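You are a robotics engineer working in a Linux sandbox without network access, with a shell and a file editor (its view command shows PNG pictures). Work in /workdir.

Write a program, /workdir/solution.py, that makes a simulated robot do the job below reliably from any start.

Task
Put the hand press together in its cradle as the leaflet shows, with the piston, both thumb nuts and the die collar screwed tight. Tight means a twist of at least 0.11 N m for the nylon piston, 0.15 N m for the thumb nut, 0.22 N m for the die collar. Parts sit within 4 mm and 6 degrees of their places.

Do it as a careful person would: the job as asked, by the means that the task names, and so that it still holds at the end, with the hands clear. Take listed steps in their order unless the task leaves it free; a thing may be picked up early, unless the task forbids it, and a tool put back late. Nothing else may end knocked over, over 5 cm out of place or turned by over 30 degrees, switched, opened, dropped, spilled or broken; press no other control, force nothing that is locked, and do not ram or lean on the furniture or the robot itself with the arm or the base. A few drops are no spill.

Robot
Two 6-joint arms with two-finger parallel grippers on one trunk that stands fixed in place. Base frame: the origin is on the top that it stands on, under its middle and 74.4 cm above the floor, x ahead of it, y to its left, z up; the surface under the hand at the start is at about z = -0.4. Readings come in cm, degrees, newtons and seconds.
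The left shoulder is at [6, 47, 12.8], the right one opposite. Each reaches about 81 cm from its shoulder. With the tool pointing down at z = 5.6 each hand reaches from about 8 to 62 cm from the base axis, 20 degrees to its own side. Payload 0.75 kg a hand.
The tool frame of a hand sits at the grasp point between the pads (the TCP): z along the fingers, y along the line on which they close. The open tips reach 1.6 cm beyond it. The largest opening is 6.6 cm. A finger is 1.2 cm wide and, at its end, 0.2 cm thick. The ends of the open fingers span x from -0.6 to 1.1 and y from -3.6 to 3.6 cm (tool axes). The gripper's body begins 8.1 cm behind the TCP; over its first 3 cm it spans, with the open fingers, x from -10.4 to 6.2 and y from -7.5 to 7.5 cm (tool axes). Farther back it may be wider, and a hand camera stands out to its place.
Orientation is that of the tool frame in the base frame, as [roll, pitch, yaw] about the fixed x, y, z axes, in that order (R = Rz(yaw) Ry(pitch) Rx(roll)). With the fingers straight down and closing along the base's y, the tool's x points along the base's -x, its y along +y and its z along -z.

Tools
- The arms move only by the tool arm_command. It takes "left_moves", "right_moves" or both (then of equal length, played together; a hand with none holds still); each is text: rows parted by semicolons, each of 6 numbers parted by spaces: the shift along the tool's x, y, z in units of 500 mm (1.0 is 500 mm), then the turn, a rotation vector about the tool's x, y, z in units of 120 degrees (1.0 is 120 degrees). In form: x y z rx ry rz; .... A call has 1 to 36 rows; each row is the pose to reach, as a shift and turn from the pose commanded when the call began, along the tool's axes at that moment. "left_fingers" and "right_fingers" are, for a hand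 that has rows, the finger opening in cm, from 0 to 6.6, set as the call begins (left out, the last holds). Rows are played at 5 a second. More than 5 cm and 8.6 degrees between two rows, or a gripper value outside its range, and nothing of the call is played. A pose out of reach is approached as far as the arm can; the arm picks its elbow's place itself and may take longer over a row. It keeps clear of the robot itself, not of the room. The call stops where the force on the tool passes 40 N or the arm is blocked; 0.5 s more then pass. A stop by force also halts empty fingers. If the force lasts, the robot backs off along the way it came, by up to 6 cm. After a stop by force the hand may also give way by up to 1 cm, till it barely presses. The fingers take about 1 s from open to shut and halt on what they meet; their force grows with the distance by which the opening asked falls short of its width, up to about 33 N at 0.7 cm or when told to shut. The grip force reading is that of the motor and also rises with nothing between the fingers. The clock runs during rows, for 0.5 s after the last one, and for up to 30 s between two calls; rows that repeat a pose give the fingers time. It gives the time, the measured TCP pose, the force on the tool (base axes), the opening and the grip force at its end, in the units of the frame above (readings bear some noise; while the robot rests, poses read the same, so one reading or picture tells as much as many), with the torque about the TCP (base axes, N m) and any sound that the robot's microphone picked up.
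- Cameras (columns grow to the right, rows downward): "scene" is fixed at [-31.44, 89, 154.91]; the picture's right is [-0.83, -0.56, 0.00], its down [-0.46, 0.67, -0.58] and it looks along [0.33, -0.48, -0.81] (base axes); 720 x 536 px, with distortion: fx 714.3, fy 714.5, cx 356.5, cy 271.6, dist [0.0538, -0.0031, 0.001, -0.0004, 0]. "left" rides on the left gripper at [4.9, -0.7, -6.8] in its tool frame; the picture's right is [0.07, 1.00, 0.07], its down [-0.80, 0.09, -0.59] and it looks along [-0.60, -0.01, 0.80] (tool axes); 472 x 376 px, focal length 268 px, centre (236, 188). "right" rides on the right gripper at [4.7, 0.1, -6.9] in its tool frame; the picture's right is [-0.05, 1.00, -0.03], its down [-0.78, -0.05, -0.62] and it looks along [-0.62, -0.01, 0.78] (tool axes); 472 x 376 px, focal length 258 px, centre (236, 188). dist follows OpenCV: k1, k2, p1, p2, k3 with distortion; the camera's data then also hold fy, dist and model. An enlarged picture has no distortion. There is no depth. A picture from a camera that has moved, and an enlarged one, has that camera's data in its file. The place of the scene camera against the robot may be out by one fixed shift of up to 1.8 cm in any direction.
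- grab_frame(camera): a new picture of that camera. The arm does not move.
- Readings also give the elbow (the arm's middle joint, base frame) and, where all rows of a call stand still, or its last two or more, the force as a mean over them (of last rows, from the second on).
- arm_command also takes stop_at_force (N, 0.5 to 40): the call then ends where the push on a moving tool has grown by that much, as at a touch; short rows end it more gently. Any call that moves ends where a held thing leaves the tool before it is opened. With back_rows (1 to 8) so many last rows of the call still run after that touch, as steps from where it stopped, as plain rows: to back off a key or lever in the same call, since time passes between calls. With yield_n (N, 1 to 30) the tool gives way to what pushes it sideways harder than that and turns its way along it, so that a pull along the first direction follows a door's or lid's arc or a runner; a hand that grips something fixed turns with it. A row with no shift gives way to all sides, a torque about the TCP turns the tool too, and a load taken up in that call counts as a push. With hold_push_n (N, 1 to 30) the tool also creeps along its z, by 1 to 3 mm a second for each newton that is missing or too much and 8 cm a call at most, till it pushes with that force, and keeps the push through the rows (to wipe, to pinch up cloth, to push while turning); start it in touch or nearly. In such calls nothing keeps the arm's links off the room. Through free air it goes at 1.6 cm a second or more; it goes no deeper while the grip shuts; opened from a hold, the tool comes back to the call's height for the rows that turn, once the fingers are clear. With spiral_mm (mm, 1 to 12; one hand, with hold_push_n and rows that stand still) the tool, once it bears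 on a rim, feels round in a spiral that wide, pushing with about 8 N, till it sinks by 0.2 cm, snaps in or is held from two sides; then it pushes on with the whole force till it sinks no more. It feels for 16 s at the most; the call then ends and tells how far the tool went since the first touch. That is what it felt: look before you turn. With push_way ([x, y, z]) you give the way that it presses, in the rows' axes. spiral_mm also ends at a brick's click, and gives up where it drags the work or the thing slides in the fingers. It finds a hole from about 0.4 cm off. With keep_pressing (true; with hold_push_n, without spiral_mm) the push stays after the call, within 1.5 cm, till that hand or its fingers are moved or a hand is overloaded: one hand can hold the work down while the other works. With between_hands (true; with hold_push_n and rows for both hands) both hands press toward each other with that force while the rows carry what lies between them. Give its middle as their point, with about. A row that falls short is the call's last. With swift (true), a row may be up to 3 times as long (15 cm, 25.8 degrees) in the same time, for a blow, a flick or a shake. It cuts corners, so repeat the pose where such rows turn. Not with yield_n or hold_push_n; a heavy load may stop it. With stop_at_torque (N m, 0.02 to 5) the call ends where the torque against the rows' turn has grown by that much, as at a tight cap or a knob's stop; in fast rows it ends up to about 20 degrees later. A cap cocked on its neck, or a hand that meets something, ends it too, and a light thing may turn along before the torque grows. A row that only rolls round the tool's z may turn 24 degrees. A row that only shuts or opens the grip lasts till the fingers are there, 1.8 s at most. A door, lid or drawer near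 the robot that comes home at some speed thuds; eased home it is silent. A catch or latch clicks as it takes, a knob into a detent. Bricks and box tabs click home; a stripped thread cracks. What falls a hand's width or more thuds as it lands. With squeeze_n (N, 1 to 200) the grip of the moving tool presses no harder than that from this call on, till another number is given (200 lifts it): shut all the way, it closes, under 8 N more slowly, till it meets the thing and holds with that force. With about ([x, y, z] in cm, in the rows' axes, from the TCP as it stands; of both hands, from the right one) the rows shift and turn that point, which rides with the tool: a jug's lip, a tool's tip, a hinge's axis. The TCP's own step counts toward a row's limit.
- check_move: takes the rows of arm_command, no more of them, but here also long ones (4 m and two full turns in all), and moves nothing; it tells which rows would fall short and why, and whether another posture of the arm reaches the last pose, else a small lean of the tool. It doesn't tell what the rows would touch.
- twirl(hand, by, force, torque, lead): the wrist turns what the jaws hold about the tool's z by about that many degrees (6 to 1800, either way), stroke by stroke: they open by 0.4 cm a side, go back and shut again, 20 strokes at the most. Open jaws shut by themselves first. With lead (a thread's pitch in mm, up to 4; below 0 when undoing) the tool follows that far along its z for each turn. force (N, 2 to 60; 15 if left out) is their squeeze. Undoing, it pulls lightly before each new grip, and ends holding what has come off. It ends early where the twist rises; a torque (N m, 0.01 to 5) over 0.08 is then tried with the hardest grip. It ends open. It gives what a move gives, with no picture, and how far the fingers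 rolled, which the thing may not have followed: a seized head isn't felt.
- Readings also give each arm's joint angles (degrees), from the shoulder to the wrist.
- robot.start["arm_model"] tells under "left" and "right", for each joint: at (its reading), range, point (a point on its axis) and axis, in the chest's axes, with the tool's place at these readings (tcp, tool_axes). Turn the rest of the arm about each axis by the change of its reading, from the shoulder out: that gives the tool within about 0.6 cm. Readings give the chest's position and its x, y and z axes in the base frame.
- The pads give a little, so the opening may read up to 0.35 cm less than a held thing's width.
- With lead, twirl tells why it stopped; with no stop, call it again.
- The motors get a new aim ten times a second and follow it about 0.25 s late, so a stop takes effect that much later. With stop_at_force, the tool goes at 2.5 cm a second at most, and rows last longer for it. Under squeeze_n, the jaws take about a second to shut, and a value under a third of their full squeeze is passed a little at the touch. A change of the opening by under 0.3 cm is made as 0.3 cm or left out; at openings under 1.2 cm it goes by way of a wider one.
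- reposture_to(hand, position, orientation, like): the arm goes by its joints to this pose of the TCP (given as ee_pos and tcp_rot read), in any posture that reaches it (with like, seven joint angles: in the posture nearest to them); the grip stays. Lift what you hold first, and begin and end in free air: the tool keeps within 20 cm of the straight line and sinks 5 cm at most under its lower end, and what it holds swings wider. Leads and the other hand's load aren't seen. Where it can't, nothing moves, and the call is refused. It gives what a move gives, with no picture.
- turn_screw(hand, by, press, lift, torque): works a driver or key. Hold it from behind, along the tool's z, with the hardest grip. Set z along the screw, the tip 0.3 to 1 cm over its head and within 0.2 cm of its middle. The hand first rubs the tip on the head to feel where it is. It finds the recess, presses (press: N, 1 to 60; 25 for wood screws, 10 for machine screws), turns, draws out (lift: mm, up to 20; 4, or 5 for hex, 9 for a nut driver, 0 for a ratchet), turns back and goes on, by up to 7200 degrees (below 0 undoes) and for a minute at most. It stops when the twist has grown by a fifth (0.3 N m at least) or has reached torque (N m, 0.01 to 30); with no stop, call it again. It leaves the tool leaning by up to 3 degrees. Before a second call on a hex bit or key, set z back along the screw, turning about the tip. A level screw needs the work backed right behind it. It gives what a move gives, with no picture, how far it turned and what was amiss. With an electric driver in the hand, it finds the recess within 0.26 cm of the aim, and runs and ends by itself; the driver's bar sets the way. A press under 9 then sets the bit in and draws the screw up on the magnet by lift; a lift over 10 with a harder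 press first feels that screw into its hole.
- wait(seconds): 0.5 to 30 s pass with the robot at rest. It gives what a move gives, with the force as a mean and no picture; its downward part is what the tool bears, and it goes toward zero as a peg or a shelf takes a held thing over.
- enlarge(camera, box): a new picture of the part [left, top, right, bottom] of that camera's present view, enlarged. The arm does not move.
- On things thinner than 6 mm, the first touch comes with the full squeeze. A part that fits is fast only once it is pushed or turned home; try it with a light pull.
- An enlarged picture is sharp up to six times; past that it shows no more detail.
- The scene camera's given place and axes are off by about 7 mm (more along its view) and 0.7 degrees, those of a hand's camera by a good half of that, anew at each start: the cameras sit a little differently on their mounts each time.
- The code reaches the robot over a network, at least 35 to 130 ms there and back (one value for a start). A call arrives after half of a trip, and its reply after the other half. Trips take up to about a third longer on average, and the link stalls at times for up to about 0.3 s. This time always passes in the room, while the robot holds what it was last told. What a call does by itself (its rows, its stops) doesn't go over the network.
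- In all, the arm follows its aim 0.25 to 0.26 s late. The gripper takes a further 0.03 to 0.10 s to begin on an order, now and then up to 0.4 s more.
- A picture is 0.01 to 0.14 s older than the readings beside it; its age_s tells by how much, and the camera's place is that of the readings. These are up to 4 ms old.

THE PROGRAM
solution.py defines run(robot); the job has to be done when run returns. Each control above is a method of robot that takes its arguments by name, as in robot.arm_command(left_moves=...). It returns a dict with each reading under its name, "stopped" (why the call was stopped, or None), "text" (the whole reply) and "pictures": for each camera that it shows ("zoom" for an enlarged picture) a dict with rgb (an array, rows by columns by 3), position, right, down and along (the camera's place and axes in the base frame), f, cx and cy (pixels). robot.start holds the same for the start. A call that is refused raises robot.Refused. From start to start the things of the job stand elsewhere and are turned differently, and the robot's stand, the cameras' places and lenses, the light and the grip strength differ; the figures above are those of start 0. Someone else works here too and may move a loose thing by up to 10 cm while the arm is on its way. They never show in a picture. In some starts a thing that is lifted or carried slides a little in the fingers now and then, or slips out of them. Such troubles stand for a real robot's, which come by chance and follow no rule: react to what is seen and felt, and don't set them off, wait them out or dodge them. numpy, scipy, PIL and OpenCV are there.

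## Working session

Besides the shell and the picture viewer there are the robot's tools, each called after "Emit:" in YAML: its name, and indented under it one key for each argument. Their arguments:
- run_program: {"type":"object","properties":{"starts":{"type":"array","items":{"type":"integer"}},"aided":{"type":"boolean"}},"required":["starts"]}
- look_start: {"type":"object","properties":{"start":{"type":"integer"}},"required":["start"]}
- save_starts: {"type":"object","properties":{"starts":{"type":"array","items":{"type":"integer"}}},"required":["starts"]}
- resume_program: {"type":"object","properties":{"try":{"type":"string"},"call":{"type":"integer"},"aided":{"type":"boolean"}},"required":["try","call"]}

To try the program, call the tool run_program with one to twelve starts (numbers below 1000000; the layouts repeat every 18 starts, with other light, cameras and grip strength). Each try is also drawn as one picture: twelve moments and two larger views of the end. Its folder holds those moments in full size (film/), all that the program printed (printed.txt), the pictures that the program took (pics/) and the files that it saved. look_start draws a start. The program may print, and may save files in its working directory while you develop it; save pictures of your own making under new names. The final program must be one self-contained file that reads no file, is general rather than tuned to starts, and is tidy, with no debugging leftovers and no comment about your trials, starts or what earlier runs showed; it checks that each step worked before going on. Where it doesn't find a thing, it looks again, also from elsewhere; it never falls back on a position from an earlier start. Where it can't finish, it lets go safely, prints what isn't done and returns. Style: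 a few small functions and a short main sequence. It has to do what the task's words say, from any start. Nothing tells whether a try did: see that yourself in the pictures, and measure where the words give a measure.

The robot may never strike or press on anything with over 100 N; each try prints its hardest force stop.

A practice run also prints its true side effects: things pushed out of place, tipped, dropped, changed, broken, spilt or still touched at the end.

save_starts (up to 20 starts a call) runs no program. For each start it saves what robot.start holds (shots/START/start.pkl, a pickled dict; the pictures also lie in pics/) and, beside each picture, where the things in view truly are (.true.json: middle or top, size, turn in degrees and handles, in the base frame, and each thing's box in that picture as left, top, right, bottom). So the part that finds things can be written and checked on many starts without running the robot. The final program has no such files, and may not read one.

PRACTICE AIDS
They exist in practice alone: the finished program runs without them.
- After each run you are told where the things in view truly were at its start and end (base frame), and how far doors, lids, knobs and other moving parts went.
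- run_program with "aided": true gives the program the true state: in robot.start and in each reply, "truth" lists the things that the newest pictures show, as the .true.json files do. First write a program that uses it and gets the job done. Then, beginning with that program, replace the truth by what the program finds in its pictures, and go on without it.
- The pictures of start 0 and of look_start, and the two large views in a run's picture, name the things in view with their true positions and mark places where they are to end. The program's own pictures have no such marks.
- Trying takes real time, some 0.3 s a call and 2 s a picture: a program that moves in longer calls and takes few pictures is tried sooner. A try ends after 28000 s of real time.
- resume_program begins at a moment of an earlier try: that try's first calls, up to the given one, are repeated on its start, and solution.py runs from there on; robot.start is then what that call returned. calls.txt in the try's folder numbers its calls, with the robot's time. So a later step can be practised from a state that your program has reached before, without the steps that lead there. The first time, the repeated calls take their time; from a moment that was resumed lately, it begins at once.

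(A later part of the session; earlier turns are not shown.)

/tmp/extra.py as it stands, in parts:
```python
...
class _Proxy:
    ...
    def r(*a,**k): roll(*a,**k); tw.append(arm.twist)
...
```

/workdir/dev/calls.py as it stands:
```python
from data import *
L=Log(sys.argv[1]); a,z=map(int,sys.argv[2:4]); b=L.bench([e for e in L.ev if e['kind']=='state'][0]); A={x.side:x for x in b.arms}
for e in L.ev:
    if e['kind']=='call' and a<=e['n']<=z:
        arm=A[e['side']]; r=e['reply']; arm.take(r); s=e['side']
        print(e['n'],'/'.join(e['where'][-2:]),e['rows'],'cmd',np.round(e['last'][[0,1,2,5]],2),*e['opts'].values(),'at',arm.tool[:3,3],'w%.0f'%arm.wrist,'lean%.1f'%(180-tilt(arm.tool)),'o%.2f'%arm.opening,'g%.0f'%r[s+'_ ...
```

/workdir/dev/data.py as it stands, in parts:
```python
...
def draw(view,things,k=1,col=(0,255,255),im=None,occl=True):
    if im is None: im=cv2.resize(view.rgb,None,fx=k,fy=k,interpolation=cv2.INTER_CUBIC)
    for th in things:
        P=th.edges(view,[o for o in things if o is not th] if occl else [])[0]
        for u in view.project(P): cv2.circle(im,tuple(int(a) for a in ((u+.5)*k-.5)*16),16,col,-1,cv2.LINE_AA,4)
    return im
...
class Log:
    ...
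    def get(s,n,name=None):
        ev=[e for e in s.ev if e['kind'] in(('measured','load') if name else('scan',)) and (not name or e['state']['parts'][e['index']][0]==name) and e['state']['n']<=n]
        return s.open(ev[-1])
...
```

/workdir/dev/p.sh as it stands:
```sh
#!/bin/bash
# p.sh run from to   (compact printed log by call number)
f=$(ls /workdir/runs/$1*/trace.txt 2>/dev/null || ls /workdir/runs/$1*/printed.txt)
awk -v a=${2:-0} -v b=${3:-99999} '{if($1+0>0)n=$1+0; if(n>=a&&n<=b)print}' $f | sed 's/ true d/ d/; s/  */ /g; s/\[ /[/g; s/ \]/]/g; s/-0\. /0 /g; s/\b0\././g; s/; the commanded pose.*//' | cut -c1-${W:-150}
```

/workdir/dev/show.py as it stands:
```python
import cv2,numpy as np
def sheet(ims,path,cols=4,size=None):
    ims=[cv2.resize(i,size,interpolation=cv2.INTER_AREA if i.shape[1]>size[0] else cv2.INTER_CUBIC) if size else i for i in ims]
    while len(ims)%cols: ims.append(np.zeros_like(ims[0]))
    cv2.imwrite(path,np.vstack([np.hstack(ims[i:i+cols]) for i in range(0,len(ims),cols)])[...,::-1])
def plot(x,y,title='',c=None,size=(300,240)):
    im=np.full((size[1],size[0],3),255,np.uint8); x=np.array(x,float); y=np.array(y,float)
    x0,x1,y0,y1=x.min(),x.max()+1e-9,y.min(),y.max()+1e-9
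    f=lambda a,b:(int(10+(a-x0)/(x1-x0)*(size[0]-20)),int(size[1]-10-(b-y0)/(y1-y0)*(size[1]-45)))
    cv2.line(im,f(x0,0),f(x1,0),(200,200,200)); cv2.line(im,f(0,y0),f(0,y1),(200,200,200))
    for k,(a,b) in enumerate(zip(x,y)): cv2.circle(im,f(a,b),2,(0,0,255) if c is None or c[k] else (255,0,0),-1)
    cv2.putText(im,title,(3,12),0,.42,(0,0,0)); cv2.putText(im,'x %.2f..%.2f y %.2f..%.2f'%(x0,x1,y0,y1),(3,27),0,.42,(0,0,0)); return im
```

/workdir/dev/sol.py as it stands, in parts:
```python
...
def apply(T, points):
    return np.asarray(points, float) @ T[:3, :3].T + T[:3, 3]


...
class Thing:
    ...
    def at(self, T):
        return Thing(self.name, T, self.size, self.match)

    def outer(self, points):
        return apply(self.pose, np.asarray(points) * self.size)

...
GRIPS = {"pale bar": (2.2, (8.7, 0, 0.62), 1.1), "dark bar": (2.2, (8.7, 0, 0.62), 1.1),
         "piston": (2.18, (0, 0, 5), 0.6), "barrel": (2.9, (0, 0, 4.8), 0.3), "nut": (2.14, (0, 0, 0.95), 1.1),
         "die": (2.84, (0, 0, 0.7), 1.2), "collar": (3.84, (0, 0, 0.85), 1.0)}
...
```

```bash
cd /workdir; W=125 dev/p.sh 038_start154 159 5640 | grep -v "attempt\|hand .* m0.[6-9]\|1 m0.[6-9]\|sink\|see . .* 3 m0.[6-9].*moved \[[-.0-9]\{1,4\} [-.0-9]\{1,4\} [-.0-9]\{1,4\}\] tilt [.1]"
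```

```text
 159 164 scan 30
 159 164 survey table -.48 size .998 real 281 crad .79 (30,11) t0 | dark .81 (38,51) t1 | pale .74 (27,51) t0 | barr .79 (42,
 159 164 ===== pale bar real 281
 191 214 pick left pale bar lean 0 strain .4
 221 258 home 4 [.02 -.05 -.07] [-.1 0 -.1] elbow 108
 243 272 lower pale bar True height -.21
 273 288 finish pale bar True [-.07 -.04 -.06] tilt .6 yaw .2
 273 288 ===== piston real 415
 282 307 see r piston 3 m0.51 at [49.64 -28.85 1.37] moved [-.01 .02 .01] tilt 103.9 d[.3 -.4 .2] tilt 104 yaw -41.0
 286 307 pick right piston lean 65 strain 3.7
 302 335 hand piston m0.56 open -.17 shift [-.09 -.01 .1] turn [0 1.1 -.] d[.3 -.5 .1] tilt 106 yaw -36.0
 317 360 set down piston [15.31 -.22 2.81]
 337 381 see r piston 3 m0.58 at [15.44 -.45 2.81] moved [.13 -.23 -.] tilt .4 d[.4 -.3 .1] tilt 0 yaw -62.0
1807 381 pick right piston lean 0 strain .0
4437 818 set down piston [17.95 3.36 2.81]
4465 842 pick left piston lean 0 strain .1
4500 885 set down piston [18.11 5.84 2.81]
4527 909 pick left piston lean 0 strain .1
4557 954 home 2 [.04 .01 .23] [0 -.3 -.1] elbow 87
4568 964 lower piston True height .36
4588 977 begun piston [0 .02 .57] tilt .2 yaw -59.8
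4656 1125 tighten True [.06 .05 .05 .15 .2 .17 .2 .25 .21 .2 .31 .3]
4675 1133 finish piston True [-.01 .03 .13] tilt .3 yaw -63.3
4675 1133 ===== barrel real 1659
4688 1152 pick right barrel lean 0 strain .1
4719 1192 set down barrel [15.05 .15 2.62]
4743 1218 pick left barrel lean 0 strain .1
4778 1262 set down barrel [15.02 5.66 2.62]
4806 1288 pick left barrel lean 0 strain .1
4836 1352 home 8 [-.01 0 -.01] [.2 .1 -.1] elbow 80
4854 1373 lower barrel True height .05
4874 1383 finish barrel True [-.09 -.03 .1] tilt .3 yaw -.5
4874 1383 ===== dark bar real 1896
4899 1403 pick left dark bar lean 0 strain .4
4928 1446 home 2 [.03 -.02 .19] [-.3 .1 .3] elbow 103
4939 1450 lower dark bar True height 5.66
4945 1458 hand dark bar m0.19 open .25 shift [.19 -.14 -.26] turn [-.1 -1.6 .5] d[.1 -.2 -.4] tilt 5 yaw 94.0
4979 1478 see l barrel 3 m0.00 at [29.82 11.07 9.38] moved [. . .] tilt .3 d[.3 -.3 .2] tilt 0 yaw 91.0
4979 1478 begun dark bar [.03 -.08 5.67] tilt .8 yaw .1
4985 1497 home 3 [.04 -.02 -.1] [.1 .1 .1] elbow 83
5019 1529 finish dark bar True [-.04 -.02 -.02] tilt .3 yaw 1.1
5019 1529 ===== nut real 2052
5028 1549 see r nut 3 m0.52 at [27.67 -32.01 .25] moved [.01 -.01 -.02] tilt 1.4 d[.3 -.3 .1] tilt 0 yaw -124.0
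5032 1549 pick right nut lean 0 strain 1.4
5064 1591 set down nut [15.11 .53 .26]
5089 1615 pick left nut lean 0 strain 1.9
5125 1663 set down nut [15.13 5.61 .26]
5142 1686 pick left nut lean 0 strain 1.7
5165 1733 home 5 [-.05 .01 -.06] [0 .1 .1] elbow 96
5170 1736 lower nut True height .46
5193 1750 begun nut [. .01 .59] tilt 1.1 yaw 28.0
5427 2123 tighten True [.02 .01 -.01 . .03 . .07 .13 .22 .26 .26]
5450 2136 finish nut True [-.04 . -.02] tilt 1.1 yaw 30.0
5450 2136 ===== nut real 2681
5462 2159 see r nut 3 m0.67 at [50.92 -21.21 .48] moved [-.29 .04 .11] tilt 90.0 d[.3 -.4 .1] tilt 90 yaw 92.0
5464 2159 pick right nut lean 90 strain 1.2
5494 2201 set down nut [45.37 -38.86 .18]
5502 2213 see r nut 3 m0.60 at [45.27 -38.86 .52] moved [-.09 .01 .34] tilt 89.2 d[.3 -.5 .1] tilt 90 yaw 102.0
5506 2213 pick right nut lean 55 strain 2.6
5537 2263 set down nut [15.06 .07 .26]
5563 2294 pick left nut lean 0 strain 1.8
5602 2347 set down nut [15.24 5.53 .26]
5620 2372 pick left nut lean 0 strain 1.4
```

```bash
cd /workdir; W=125 dev/p.sh 038_start160 159 3545 | grep -v "attempt\|hand .* m0.[6-9]\|1 m0.[6-9]\|sink\|see . .* 3 m0.[5-9].*moved \[[-.0-9]\{1,4\} [-.0-9]\{1,4\} [-.0-9]\{1,4\}\] tilt [.1]"
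```

```text
 160 161 scan 30
 160 161 survey table -.51 size .983 real 291 crad .74 (29,7) t0 | dark .80 (38,44) t0 | pale .73 (28,48) t1 | barr .81 (36,-
 160 161 ===== pale bar real 291
 192 209 pick left pale bar lean 0 strain .8
 210 225 hand pale bar m0.57 open .17 shift [.05 .05 -.13] turn [.4 -.5 .1] d[. .3 -.2] tilt 1 yaw -122.0
 218 236 home 0 [.02 .04 -.23] [-.1 -.2 .2] elbow 100
 246 256 lower pale bar True height -.04
 276 271 finish pale bar True [.06 .04 -.06] tilt 1.1 yaw -.0
 276 271 ===== piston real 407
 287 292 see r piston 3 m0.60 at [20.14 -29.93 1.58] moved [-.02 -.03 -.01] tilt 96.1 d[.2 .2 -.1] tilt 96 yaw 72.0
 291 292 pick right piston lean 65 strain 3.0
 317 332 hand piston m0.59 open -.19 shift [.01 .05 .03] turn [0 -.3 -.2] d[.2 .1 -.1] tilt 1 yaw -63.0
 324 342 set down piston [11.79 -2.94 2.73]
 355 386 see l piston 3 m0.49 at [11.81 -2.94 2.87] moved [.02 .01 .14] tilt .5 d[.2 .2 -.] tilt 0 yaw -63.0
 356 386 pick left piston lean 0 strain .2
 384 436 home 5 [-.07 -.02 -.05] [.1 .1 .2] elbow 80
 392 443 lower piston True height .48
 412 456 see l piston 3 m0.45 at [28.51 6.98 8.5] moved [.05 .02 .18] tilt .4 d[.2 .2 -.1] tilt 0 yaw -80.0
 412 456 begun piston [.02 .03 .52] tilt .4 yaw 37.6
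 465 567 tighten True [-.04 -.01 .01 .21 .23]
 485 577 see l piston 3 m0.44 at [28.42 6.78 8.] moved [-.09 -.2 .01] tilt .3 d[.2 .2 -.2] tilt 0 yaw 6.0
 485 577 finish piston True [.02 .04 .06] tilt .3 yaw 43.7
 485 577 ===== barrel real 757
 498 596 pick right barrel lean 0 strain .1
 528 634 set down barrel [15. .07 2.54]
 552 659 pick left barrel lean 0 strain .0
 580 695 set down barrel [15.11 5.8 2.54]
 609 721 pick left barrel lean 0 strain .1
 638 764 home 2 [.04 . -.07] [.1 . -.] elbow 72
 655 781 lower barrel True height .12
 678 795 finish barrel True [.01 .2 .07] tilt .2 yaw -.6
 678 795 ===== dark bar real 1006
 701 812 pick left dark bar lean 0 strain .4
dark bar: the fingers did not get round the dark bar
 745 854 pick left dark bar lean 0 strain .7
 776 897 home 3 [.01 -.06 .12] [-.1 . -.] elbow 94
 787 900 lower dark bar True height 5.95
 793 909 hand dark bar m0.30 open .24 shift [.06 .07 .11] turn [-.2 -.4 -.7] d[.3 .3 -1.] tilt 9 yaw 83.0
 799 912 hand dark bar m0.26 open .24 shift [.02 .12 -.05] turn [-.2 -.2 -.8] d[.3 .3 -.6] tilt 6 yaw 83.0
 827 928 see l barrel 3 m0.00 at [28.43 6.79 9.15] moved [. . .] tilt .2 d[.2 .2 -.1] tilt 0 yaw -98.0
 827 928 begun dark bar [.04 .05 5.69] tilt .9 yaw -.2
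 830 934 home 0 [.01 . -.13] [-.1 . -.] elbow 75
 864 966 finish dark bar True [-.05 .02 .02] tilt .4 yaw -.3
 864 966 ===== nut real 1233
 876 984 pick right nut lean 0 strain 1.0
 905 1023 set down nut [15.13 .38 .22]
 929 1048 pick left nut lean 0 strain 1.5
 960 1089 set down nut [15.15 5.59 .22]
 978 1113 pick left nut lean 0 strain 1.2
1009 1156 home 1 [.02 .05 -.12] [.3 .2 -.1] elbow 90
1016 1162 lower nut True height .49
1038 1174 begun nut [-.01 -.04 .46] tilt 1.5 yaw -5.1
1208 1450 tighten True [-.02 -.02 0 .21 .23 .3]
1231 1464 see l nut 3 m0.66 at [29.11 11.53 8.31] moved [.03 -.02 -.02] tilt 2.6 d[.2 .2 -.2] tilt 0 yaw -7.0
1231 1464 finish nut True [-.09 -.05 -.02] tilt 2.6 yaw -3.4
1231 1464 ===== nut real 1786
1252 1498 pick right nut lean 0 strain .4
1277 1541 home 3 [-.02 .02 -.04] [-.1 -.2 .1] elbow 58
1282 1545 lower nut True height .36
1307 1564 begun nut [.03 .1 .47] tilt 1.9 yaw -89.4
1526 1890 tighten True [.03 -.02 -.02 .23 .27 .24 .14 -.09 . -.03 .06 .05 .12 .28 .33]
1548 1903 finish nut True [0 .11 -.02] tilt 1.3 yaw 89.5
1548 1903 ===== die real 2285
1563 1917 pick right die lean 0 strain .8
1593 1955 set down die [15.09 .22 .17]
1617 1980 pick left die lean 0 strain 1.8
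1650 2025 set down die [15.25 5.51 .17]
1669 2051 see l die 3 m0.44 at [15.2 5.52 .26] moved [-.05 .01 .09] tilt 1.3 d[.1 .1 -.1] tilt 0 yaw -9.0
1670 2051 pick left die lean 0 strain 1.9
1691 2081 home 0 [-.03 .03 -.06] [.3 .1 .1] elbow 76
1697 2086 lower die True height .51
1717 2099 finish die True [-.02 -.04 -.03] tilt .5 yaw 61.6
1717 2099 ===== collar real 2453
1726 2128 see r collar 2 m0.62 at [16.95 -38.1 .34] moved [-.02 .04 .11] tilt 1.1 d[.3 .2 -.1] tilt 0 yaw 9.0
1730 2128 pick right collar lean 20 strain 3.9
1757 2171 set down collar [15. -.22 .26]
2438 2190 pick right collar lean 0 strain 3.6
3493 2353 set down collar [39.22 .28 .26]
3517 2374 pick left collar lean 0 strain 4.7
3533 2397 hand collar m0.54 open -.10 shift [.17 .04 -.12] turn [. .1 -.2] d[.1 .3 -.1] tilt 2 yaw 40.0
collar: the left arm was stopped: stopped in row 8 (left hand): the held thing left the tool
```

```bash
cd /workdir/dev; python3 calls.py 038_start160 3522 3540 | sed 's/  */ /g' | cut -c1-120; python3 calls.py 038_start154 5950 5968 | sed 's/  */ /g' | cut -c1-120; python3 calls.py 038_start160 708 722 | sed 's/  */ /g' | cut -c1-120; python3 - <<'EOF'
from data import *
ims=[]
for run,n,name in (('038_start160',3533,'collar'),('038_start154',5962,'die'),('038_start146',209,'pale bar'),('038_start144',217,'pale bar'),('038_start160',793,'dark bar'),('038_start144',1516,'collar')):
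    e,b,views,th=Log(run).get(n,name); r=th.at(e['result'][0]); v=views[0]
    print(name,apply(inv(v.tool),r.outer(GRIPS[name][1])))
    ims.append(cv2.resize(draw(v,[r]),(472,376),interpolation=cv2.INTER_AREA))
sheet(ims,'/tmp/a.png',3)
EOF
```

```text
3522 move/follow 3 cmd [-0.15 -0.08 -0.89 0.14] at [39.39 0.18 3.63] w-10 lean0.8 o4.80 g0 F [-7 9 -2] tw0.02 
3524 move/follow 5 cmd [-0.16 0.02 1.38 0.05] at [39.63 -0.2 3.3 ] w-10 lean0.7 o4.80 g0 F [-1 0 3] tw-0.00 
3525 move/follow 3 cmd [ 0.31 0.12 1.25 -0.02] at [39.44 0.07 1.69] w-10 lean0.3 o4.80 g0 F [ 3 -4 2] tw-0.04 
3526 move/follow 2 cmd [ 0.01 -0.01 -0.36 0.11] at [39.33 0.27 1.84] w-10 lean0.8 o4.80 g0 F [-8 12 -1] tw0.01 
3527 move/follow 2 cmd [-0.21 -0.06 -0.21 -0.07] at [39.53 -0.01 2.18] w-10 lean0.5 o4.80 g0 F [ 1 -2 2] tw0.02 
3528 move/follow 2 cmd [ 0.12 0.01 0.14 -0.08] at [39.54 0.06 1.79] w-10 lean0.4 o4.80 g0 F [1 0 0] tw-0.04 
3529 move/follow 2 cmd [ 0.08 -0.06 -0.25 -0.08] at [39.39 0.28 1.41] w-10 lean0.9 o4.80 g0 F [ 9 -12 0] tw-0.01 
3530 sink/follow 2 cmd [-0.01 0.01 0.17 -0.01] at [39.42 0.23 1.29] w-10 lean0.8 o4.80 g0 F [ 9 -12 0] tw-0.00 
3531 pick/grip 4 cmd [0. 0. 0. 0.] 200 0.0 at [39.27 0.34 1.22] w-10 lean1.3 o3.67 g33 F [-6 8 -1] tw0.01 
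3532 move/follow 5 cmd [ 0.12 -0.1 -3. 0.17] at [39.18 0.52 3.27] w-10 lean2.3 o3.67 g33 F [ 0 1 -4] tw-0.01 
3537 move/follow 9 cmd [ 4.5 1.08 -13.54 0.53] at [37.3 4.11 16.88] w-10 lean2.0 o3.67 g33 F [ 1 -2 -5] tw0.02 
3538 go/travel 21 cmd [19.24 -7.94 1.06 28.31] at [18.36 11.86 17.59] w2 lean1.2 o3.62 g33 F [ 3 -8 1] tw0.02 
3539 move/follow 8 cmd [-0.03 -0.05 13.43 -0.73] at [17.78 11.52 5.17] w1 lean0.8 o0.00 g23 F [0 0 1] tw0.05 stopped in 
3540 empty_hands/grip 4 cmd [0. 0. 0. 0.] 200 0.0 at [17.78 11.52 5.17] w1 lean0.8 o0.00 g22 F [0 0 0] tw-0.01 
5950 move/follow 5 cmd [-0.1 -0.16 1.49 -0.05] at [ 41.23 -21.07 3.12] w15 lean0.5 o3.80 g0 F [-3 -2 1] tw-0.04 
5951 move/follow 2 cmd [-0.08 -0.1 0.04 0.14] at [ 41.44 -21.09 2.97] w14 lean0.3 o3.80 g0 F [2 2 3] tw0.03 
5952 move/follow 2 cmd [ 0.12 0.01 -0.1 0.25] at [ 41.44 -21.13 2.95] w15 lean0.3 o3.80 g0 F [2 1 1] tw-0.01 
5953 move/follow 2 cmd [ 0.1 0.05 -0.13 -0.14] at [ 41.37 -21.18 2.89] w15 lean0.2 o3.80 g0 F [ 3 2 -1] tw-0.02 
5954 move/follow 2 cmd [ 0.02 0.07 -0.17 -0.15] at [ 41.27 -21.3 2.91] w15 lean0.3 o3.80 g0 F [ 1 0 -2] tw-0.04 
5955 move/follow 2 cmd [-0.11 0.15 -0.16 -0.16] at [ 41.3 -21.2 2.9] w15 lean0.2 o3.80 g0 F [ 4 4 -1] tw-0.04 
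5956 sink/follow 5 cmd [-0.01 -0.03 0.6 0.04] at [ 41.35 -21.02 2.69] w15 lean0.7 o3.80 g0 F [2 1 1] tw-0.03 
5957 sink/follow 4 cmd [-0. -0.02 0.41 0.03] at [ 41.43 -20.95 2.68] w15 lean1.0 o3.80 g0 F [0 0 3] tw-0.04 
5958 move/follow 2 cmd [ 0. 0.04 -0.78 -0.05] at [ 41.19 -21.08 2.66] w15 lean0.3 o3.80 g0 F [-1 -2 -2] tw-0.03 
5959 pick/grip 4 cmd [0. 0. 0. 0.] 200 0.0 at [ 41.07 -21.14 2.68] w15 lean0.3 o2.65 g28 F [-3 -3 0] tw0.03 
5960 move/follow 4 cmd [ 0.04 0.09 -1.99 -0.13] at [ 40.93 -21.27 3.9 ] w15 lean1.2 o2.65 g28 F [ 0 1 -6] tw-0.00 
5961 move/follow 3 cmd [ 0.04 0.04 -1. -0.07] at [ 40.96 -21.24 5.04] w15 lean1.1 o2.65 g28 F [ 1 2 -5] tw-0.01 
5966 move/follow 7 cmd [ 0.4 0.44 -11.94 -0.9 ] at [ 40.87 -21.29 16.74] w15 lean0.8 o2.65 g29 F [ 2 1 -4] tw0.01 
5967 go/travel 16 cmd [ 16.66 28.89 1.2 -57.94] at [15.19 -0.07 18.14] w0 lean1.6 o1.88 g28 F [-1 -9 -3] tw-0.04 
5968 move/follow 8 cmd [ 0.01 -0.08 13.28 0.76] at [14.85 0.16 4.8 ] w0 lean0.7 o1.88 g28 F [0 0 2] tw0.05 
708 move/follow 2 cmd [-0. -0.16 -0.24 0.32] at [32.99 37.26 5.53] w-74 lean0.6 o3.16 g0 F [ 1 0 -4] tw-0.03 
713 move/follow 5 cmd [-0.07 -0.01 1.4 -0.07] at [33.66 36.98 5. ] w-73 lean1.4 o3.16 g0 F [ 1 -2 3] tw-0.04 
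714 move/follow 3 cmd [ 0.13 0.73 1.05 -0.09] at [32.92 37.2 3.84] w-73 lean0.3 o3.16 g0 F [1 1 3] tw0.03 
715 move/follow 2 cmd [-0.06 -0.02 -0.1 -0.08] at [32.87 37.21 3.81] w-73 lean0.4 o3.16 g0 F [-1 -1 0] tw-0.01 
716 move/follow 2 cmd [-0.08 -0.07 -0.13 -0.08] at [32.8 37.28 3.81] w-73 lean0.6 o3.16 g0 F [-3 0 0] tw0.03 
717 move/follow 2 cmd [-0.07 -0.16 -0.13 0.02] at [32.76 37.42 3.83] w-73 lean0.9 o3.16 g0 F [-5 2 -2] tw0.06 
718 move/follow 2 cmd [ 0.01 -0.28 -0.11 -0.08] at [32.92 37.35 3.92] w-74 lean0.5 o3.16 g0 F [-5 2 0] tw-0.05 
719 sink/follow 5 cmd [-0.03 -0. 0.6 -0.04] at [33.26 37.23 3.59] w-74 lean0.2 o3.16 g0 F [-1 0 2] tw-0.03 
720 sink/follow 4 cmd [-0.02 0. 0.45 -0.03] at [33.49 37.16 3.23] w-74 lean0.5 o3.17 g0 F [ 1 -1 3] tw-0.04 
721 sink/follow 2 cmd [-0.01 0. 0.15 -0.01] at [33.55 37.12 3.07] w-74 lean0.5 o3.17 g0 F [1 0 3] tw-0.06 
collar [0.2  0.03 0.92]
die [ 0.03 -0.03  1.63]
pale bar [0.23 0.03 0.85]
pale bar [0.39 0.01 1.08]
dark bar [-16.47  -0.07  -0.04]
collar [ 0.39 -0.01  0.79]
```

View /tmp/a.png

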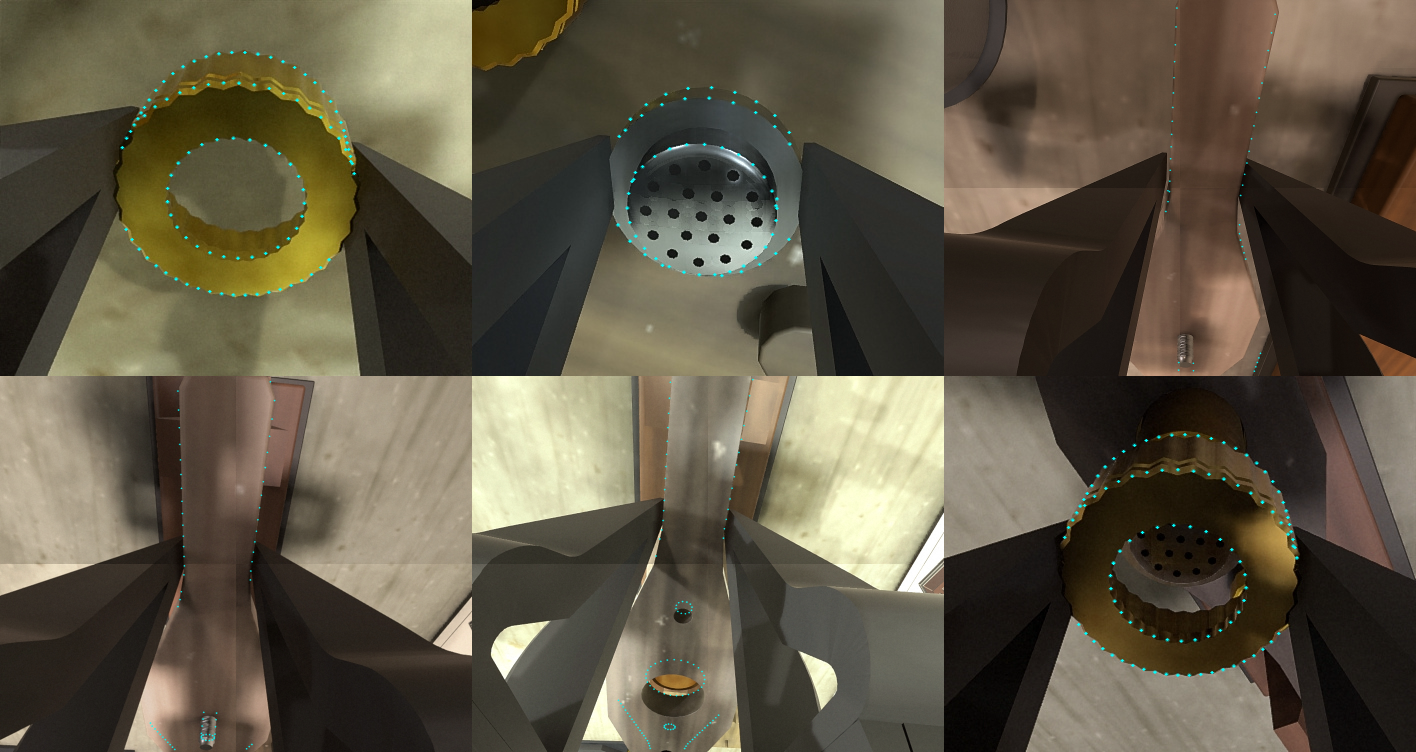

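```bash
cd /workdir && wc -l src/* && cat build.py mk.sh ed.py
```

```text
  101 src/10_geometry.py
  116 src/20_shapes.py
  203 src/30_arm.py
   93 src/40_calibration.py
   87 src/50_fitting.py
  103 src/55_search.py
   94 src/60_moving.py
  125 src/65_looking.py
   97 src/70_planning.py
  186 src/75_handling.py
  141 src/80_assembly.py
 1346 total
import glob,sys
src=''.join(open(f).read() for f in sorted(glob.glob('/workdir/src/*.py')))
extra=open(sys.argv[1]).read() if len(sys.argv)>1 else ''
open('/workdir/dev/sol.py','w').write(src)
if len(sys.argv)>1 or 'def run(' in src: open('/workdir/solution.py','w').write(src.rstrip()+'\n'+('\n\n'+extra if extra else ''))
#!/bin/bash
# ./mk.sh ['python lines']  -> solution.py = src + dev/trace.py + lines   (e.g. "_STEPS=2; _FROM=('031_start126',412)")
cd /workdir; (cat dev/trace.py; echo "$1") > /tmp/extra.py; python3 build.py /tmp/extra.py
import glob
def sub(old,new,count=1):
    hits=[f for f in glob.glob('/workdir/src/*.py')+['/workdir/dev/trace.py','/workdir/dev/fake.py'] if old in open(f).read()]
    assert len(hits)==1,(hits,old)
    s=open(hits[0]).read(); assert s.count(old)==count,(s.count(old),old)
    open(hits[0],'w').write(s.replace(old,new))
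def redef(name,new,indent=''):
    """replace a whole def/class"""
    import re
    pat=re.compile(r'^%s(def|class) %s\b.*?(?=\n+^%s\S|\n+^\S|\n*\Z)'%(indent,name,indent),re.S|re.M)
    hits=[f for f in glob.glob('/workdir/src/*.py') if pat.search(open(f).read())]; assert len(hits)==1,(name,hits)
    s=open(hits[0]).read(); assert len(pat.findall(s))==1,name
    open(hits[0],'w').write(pat.sub(lambda m:new.strip('\n'),s))
```

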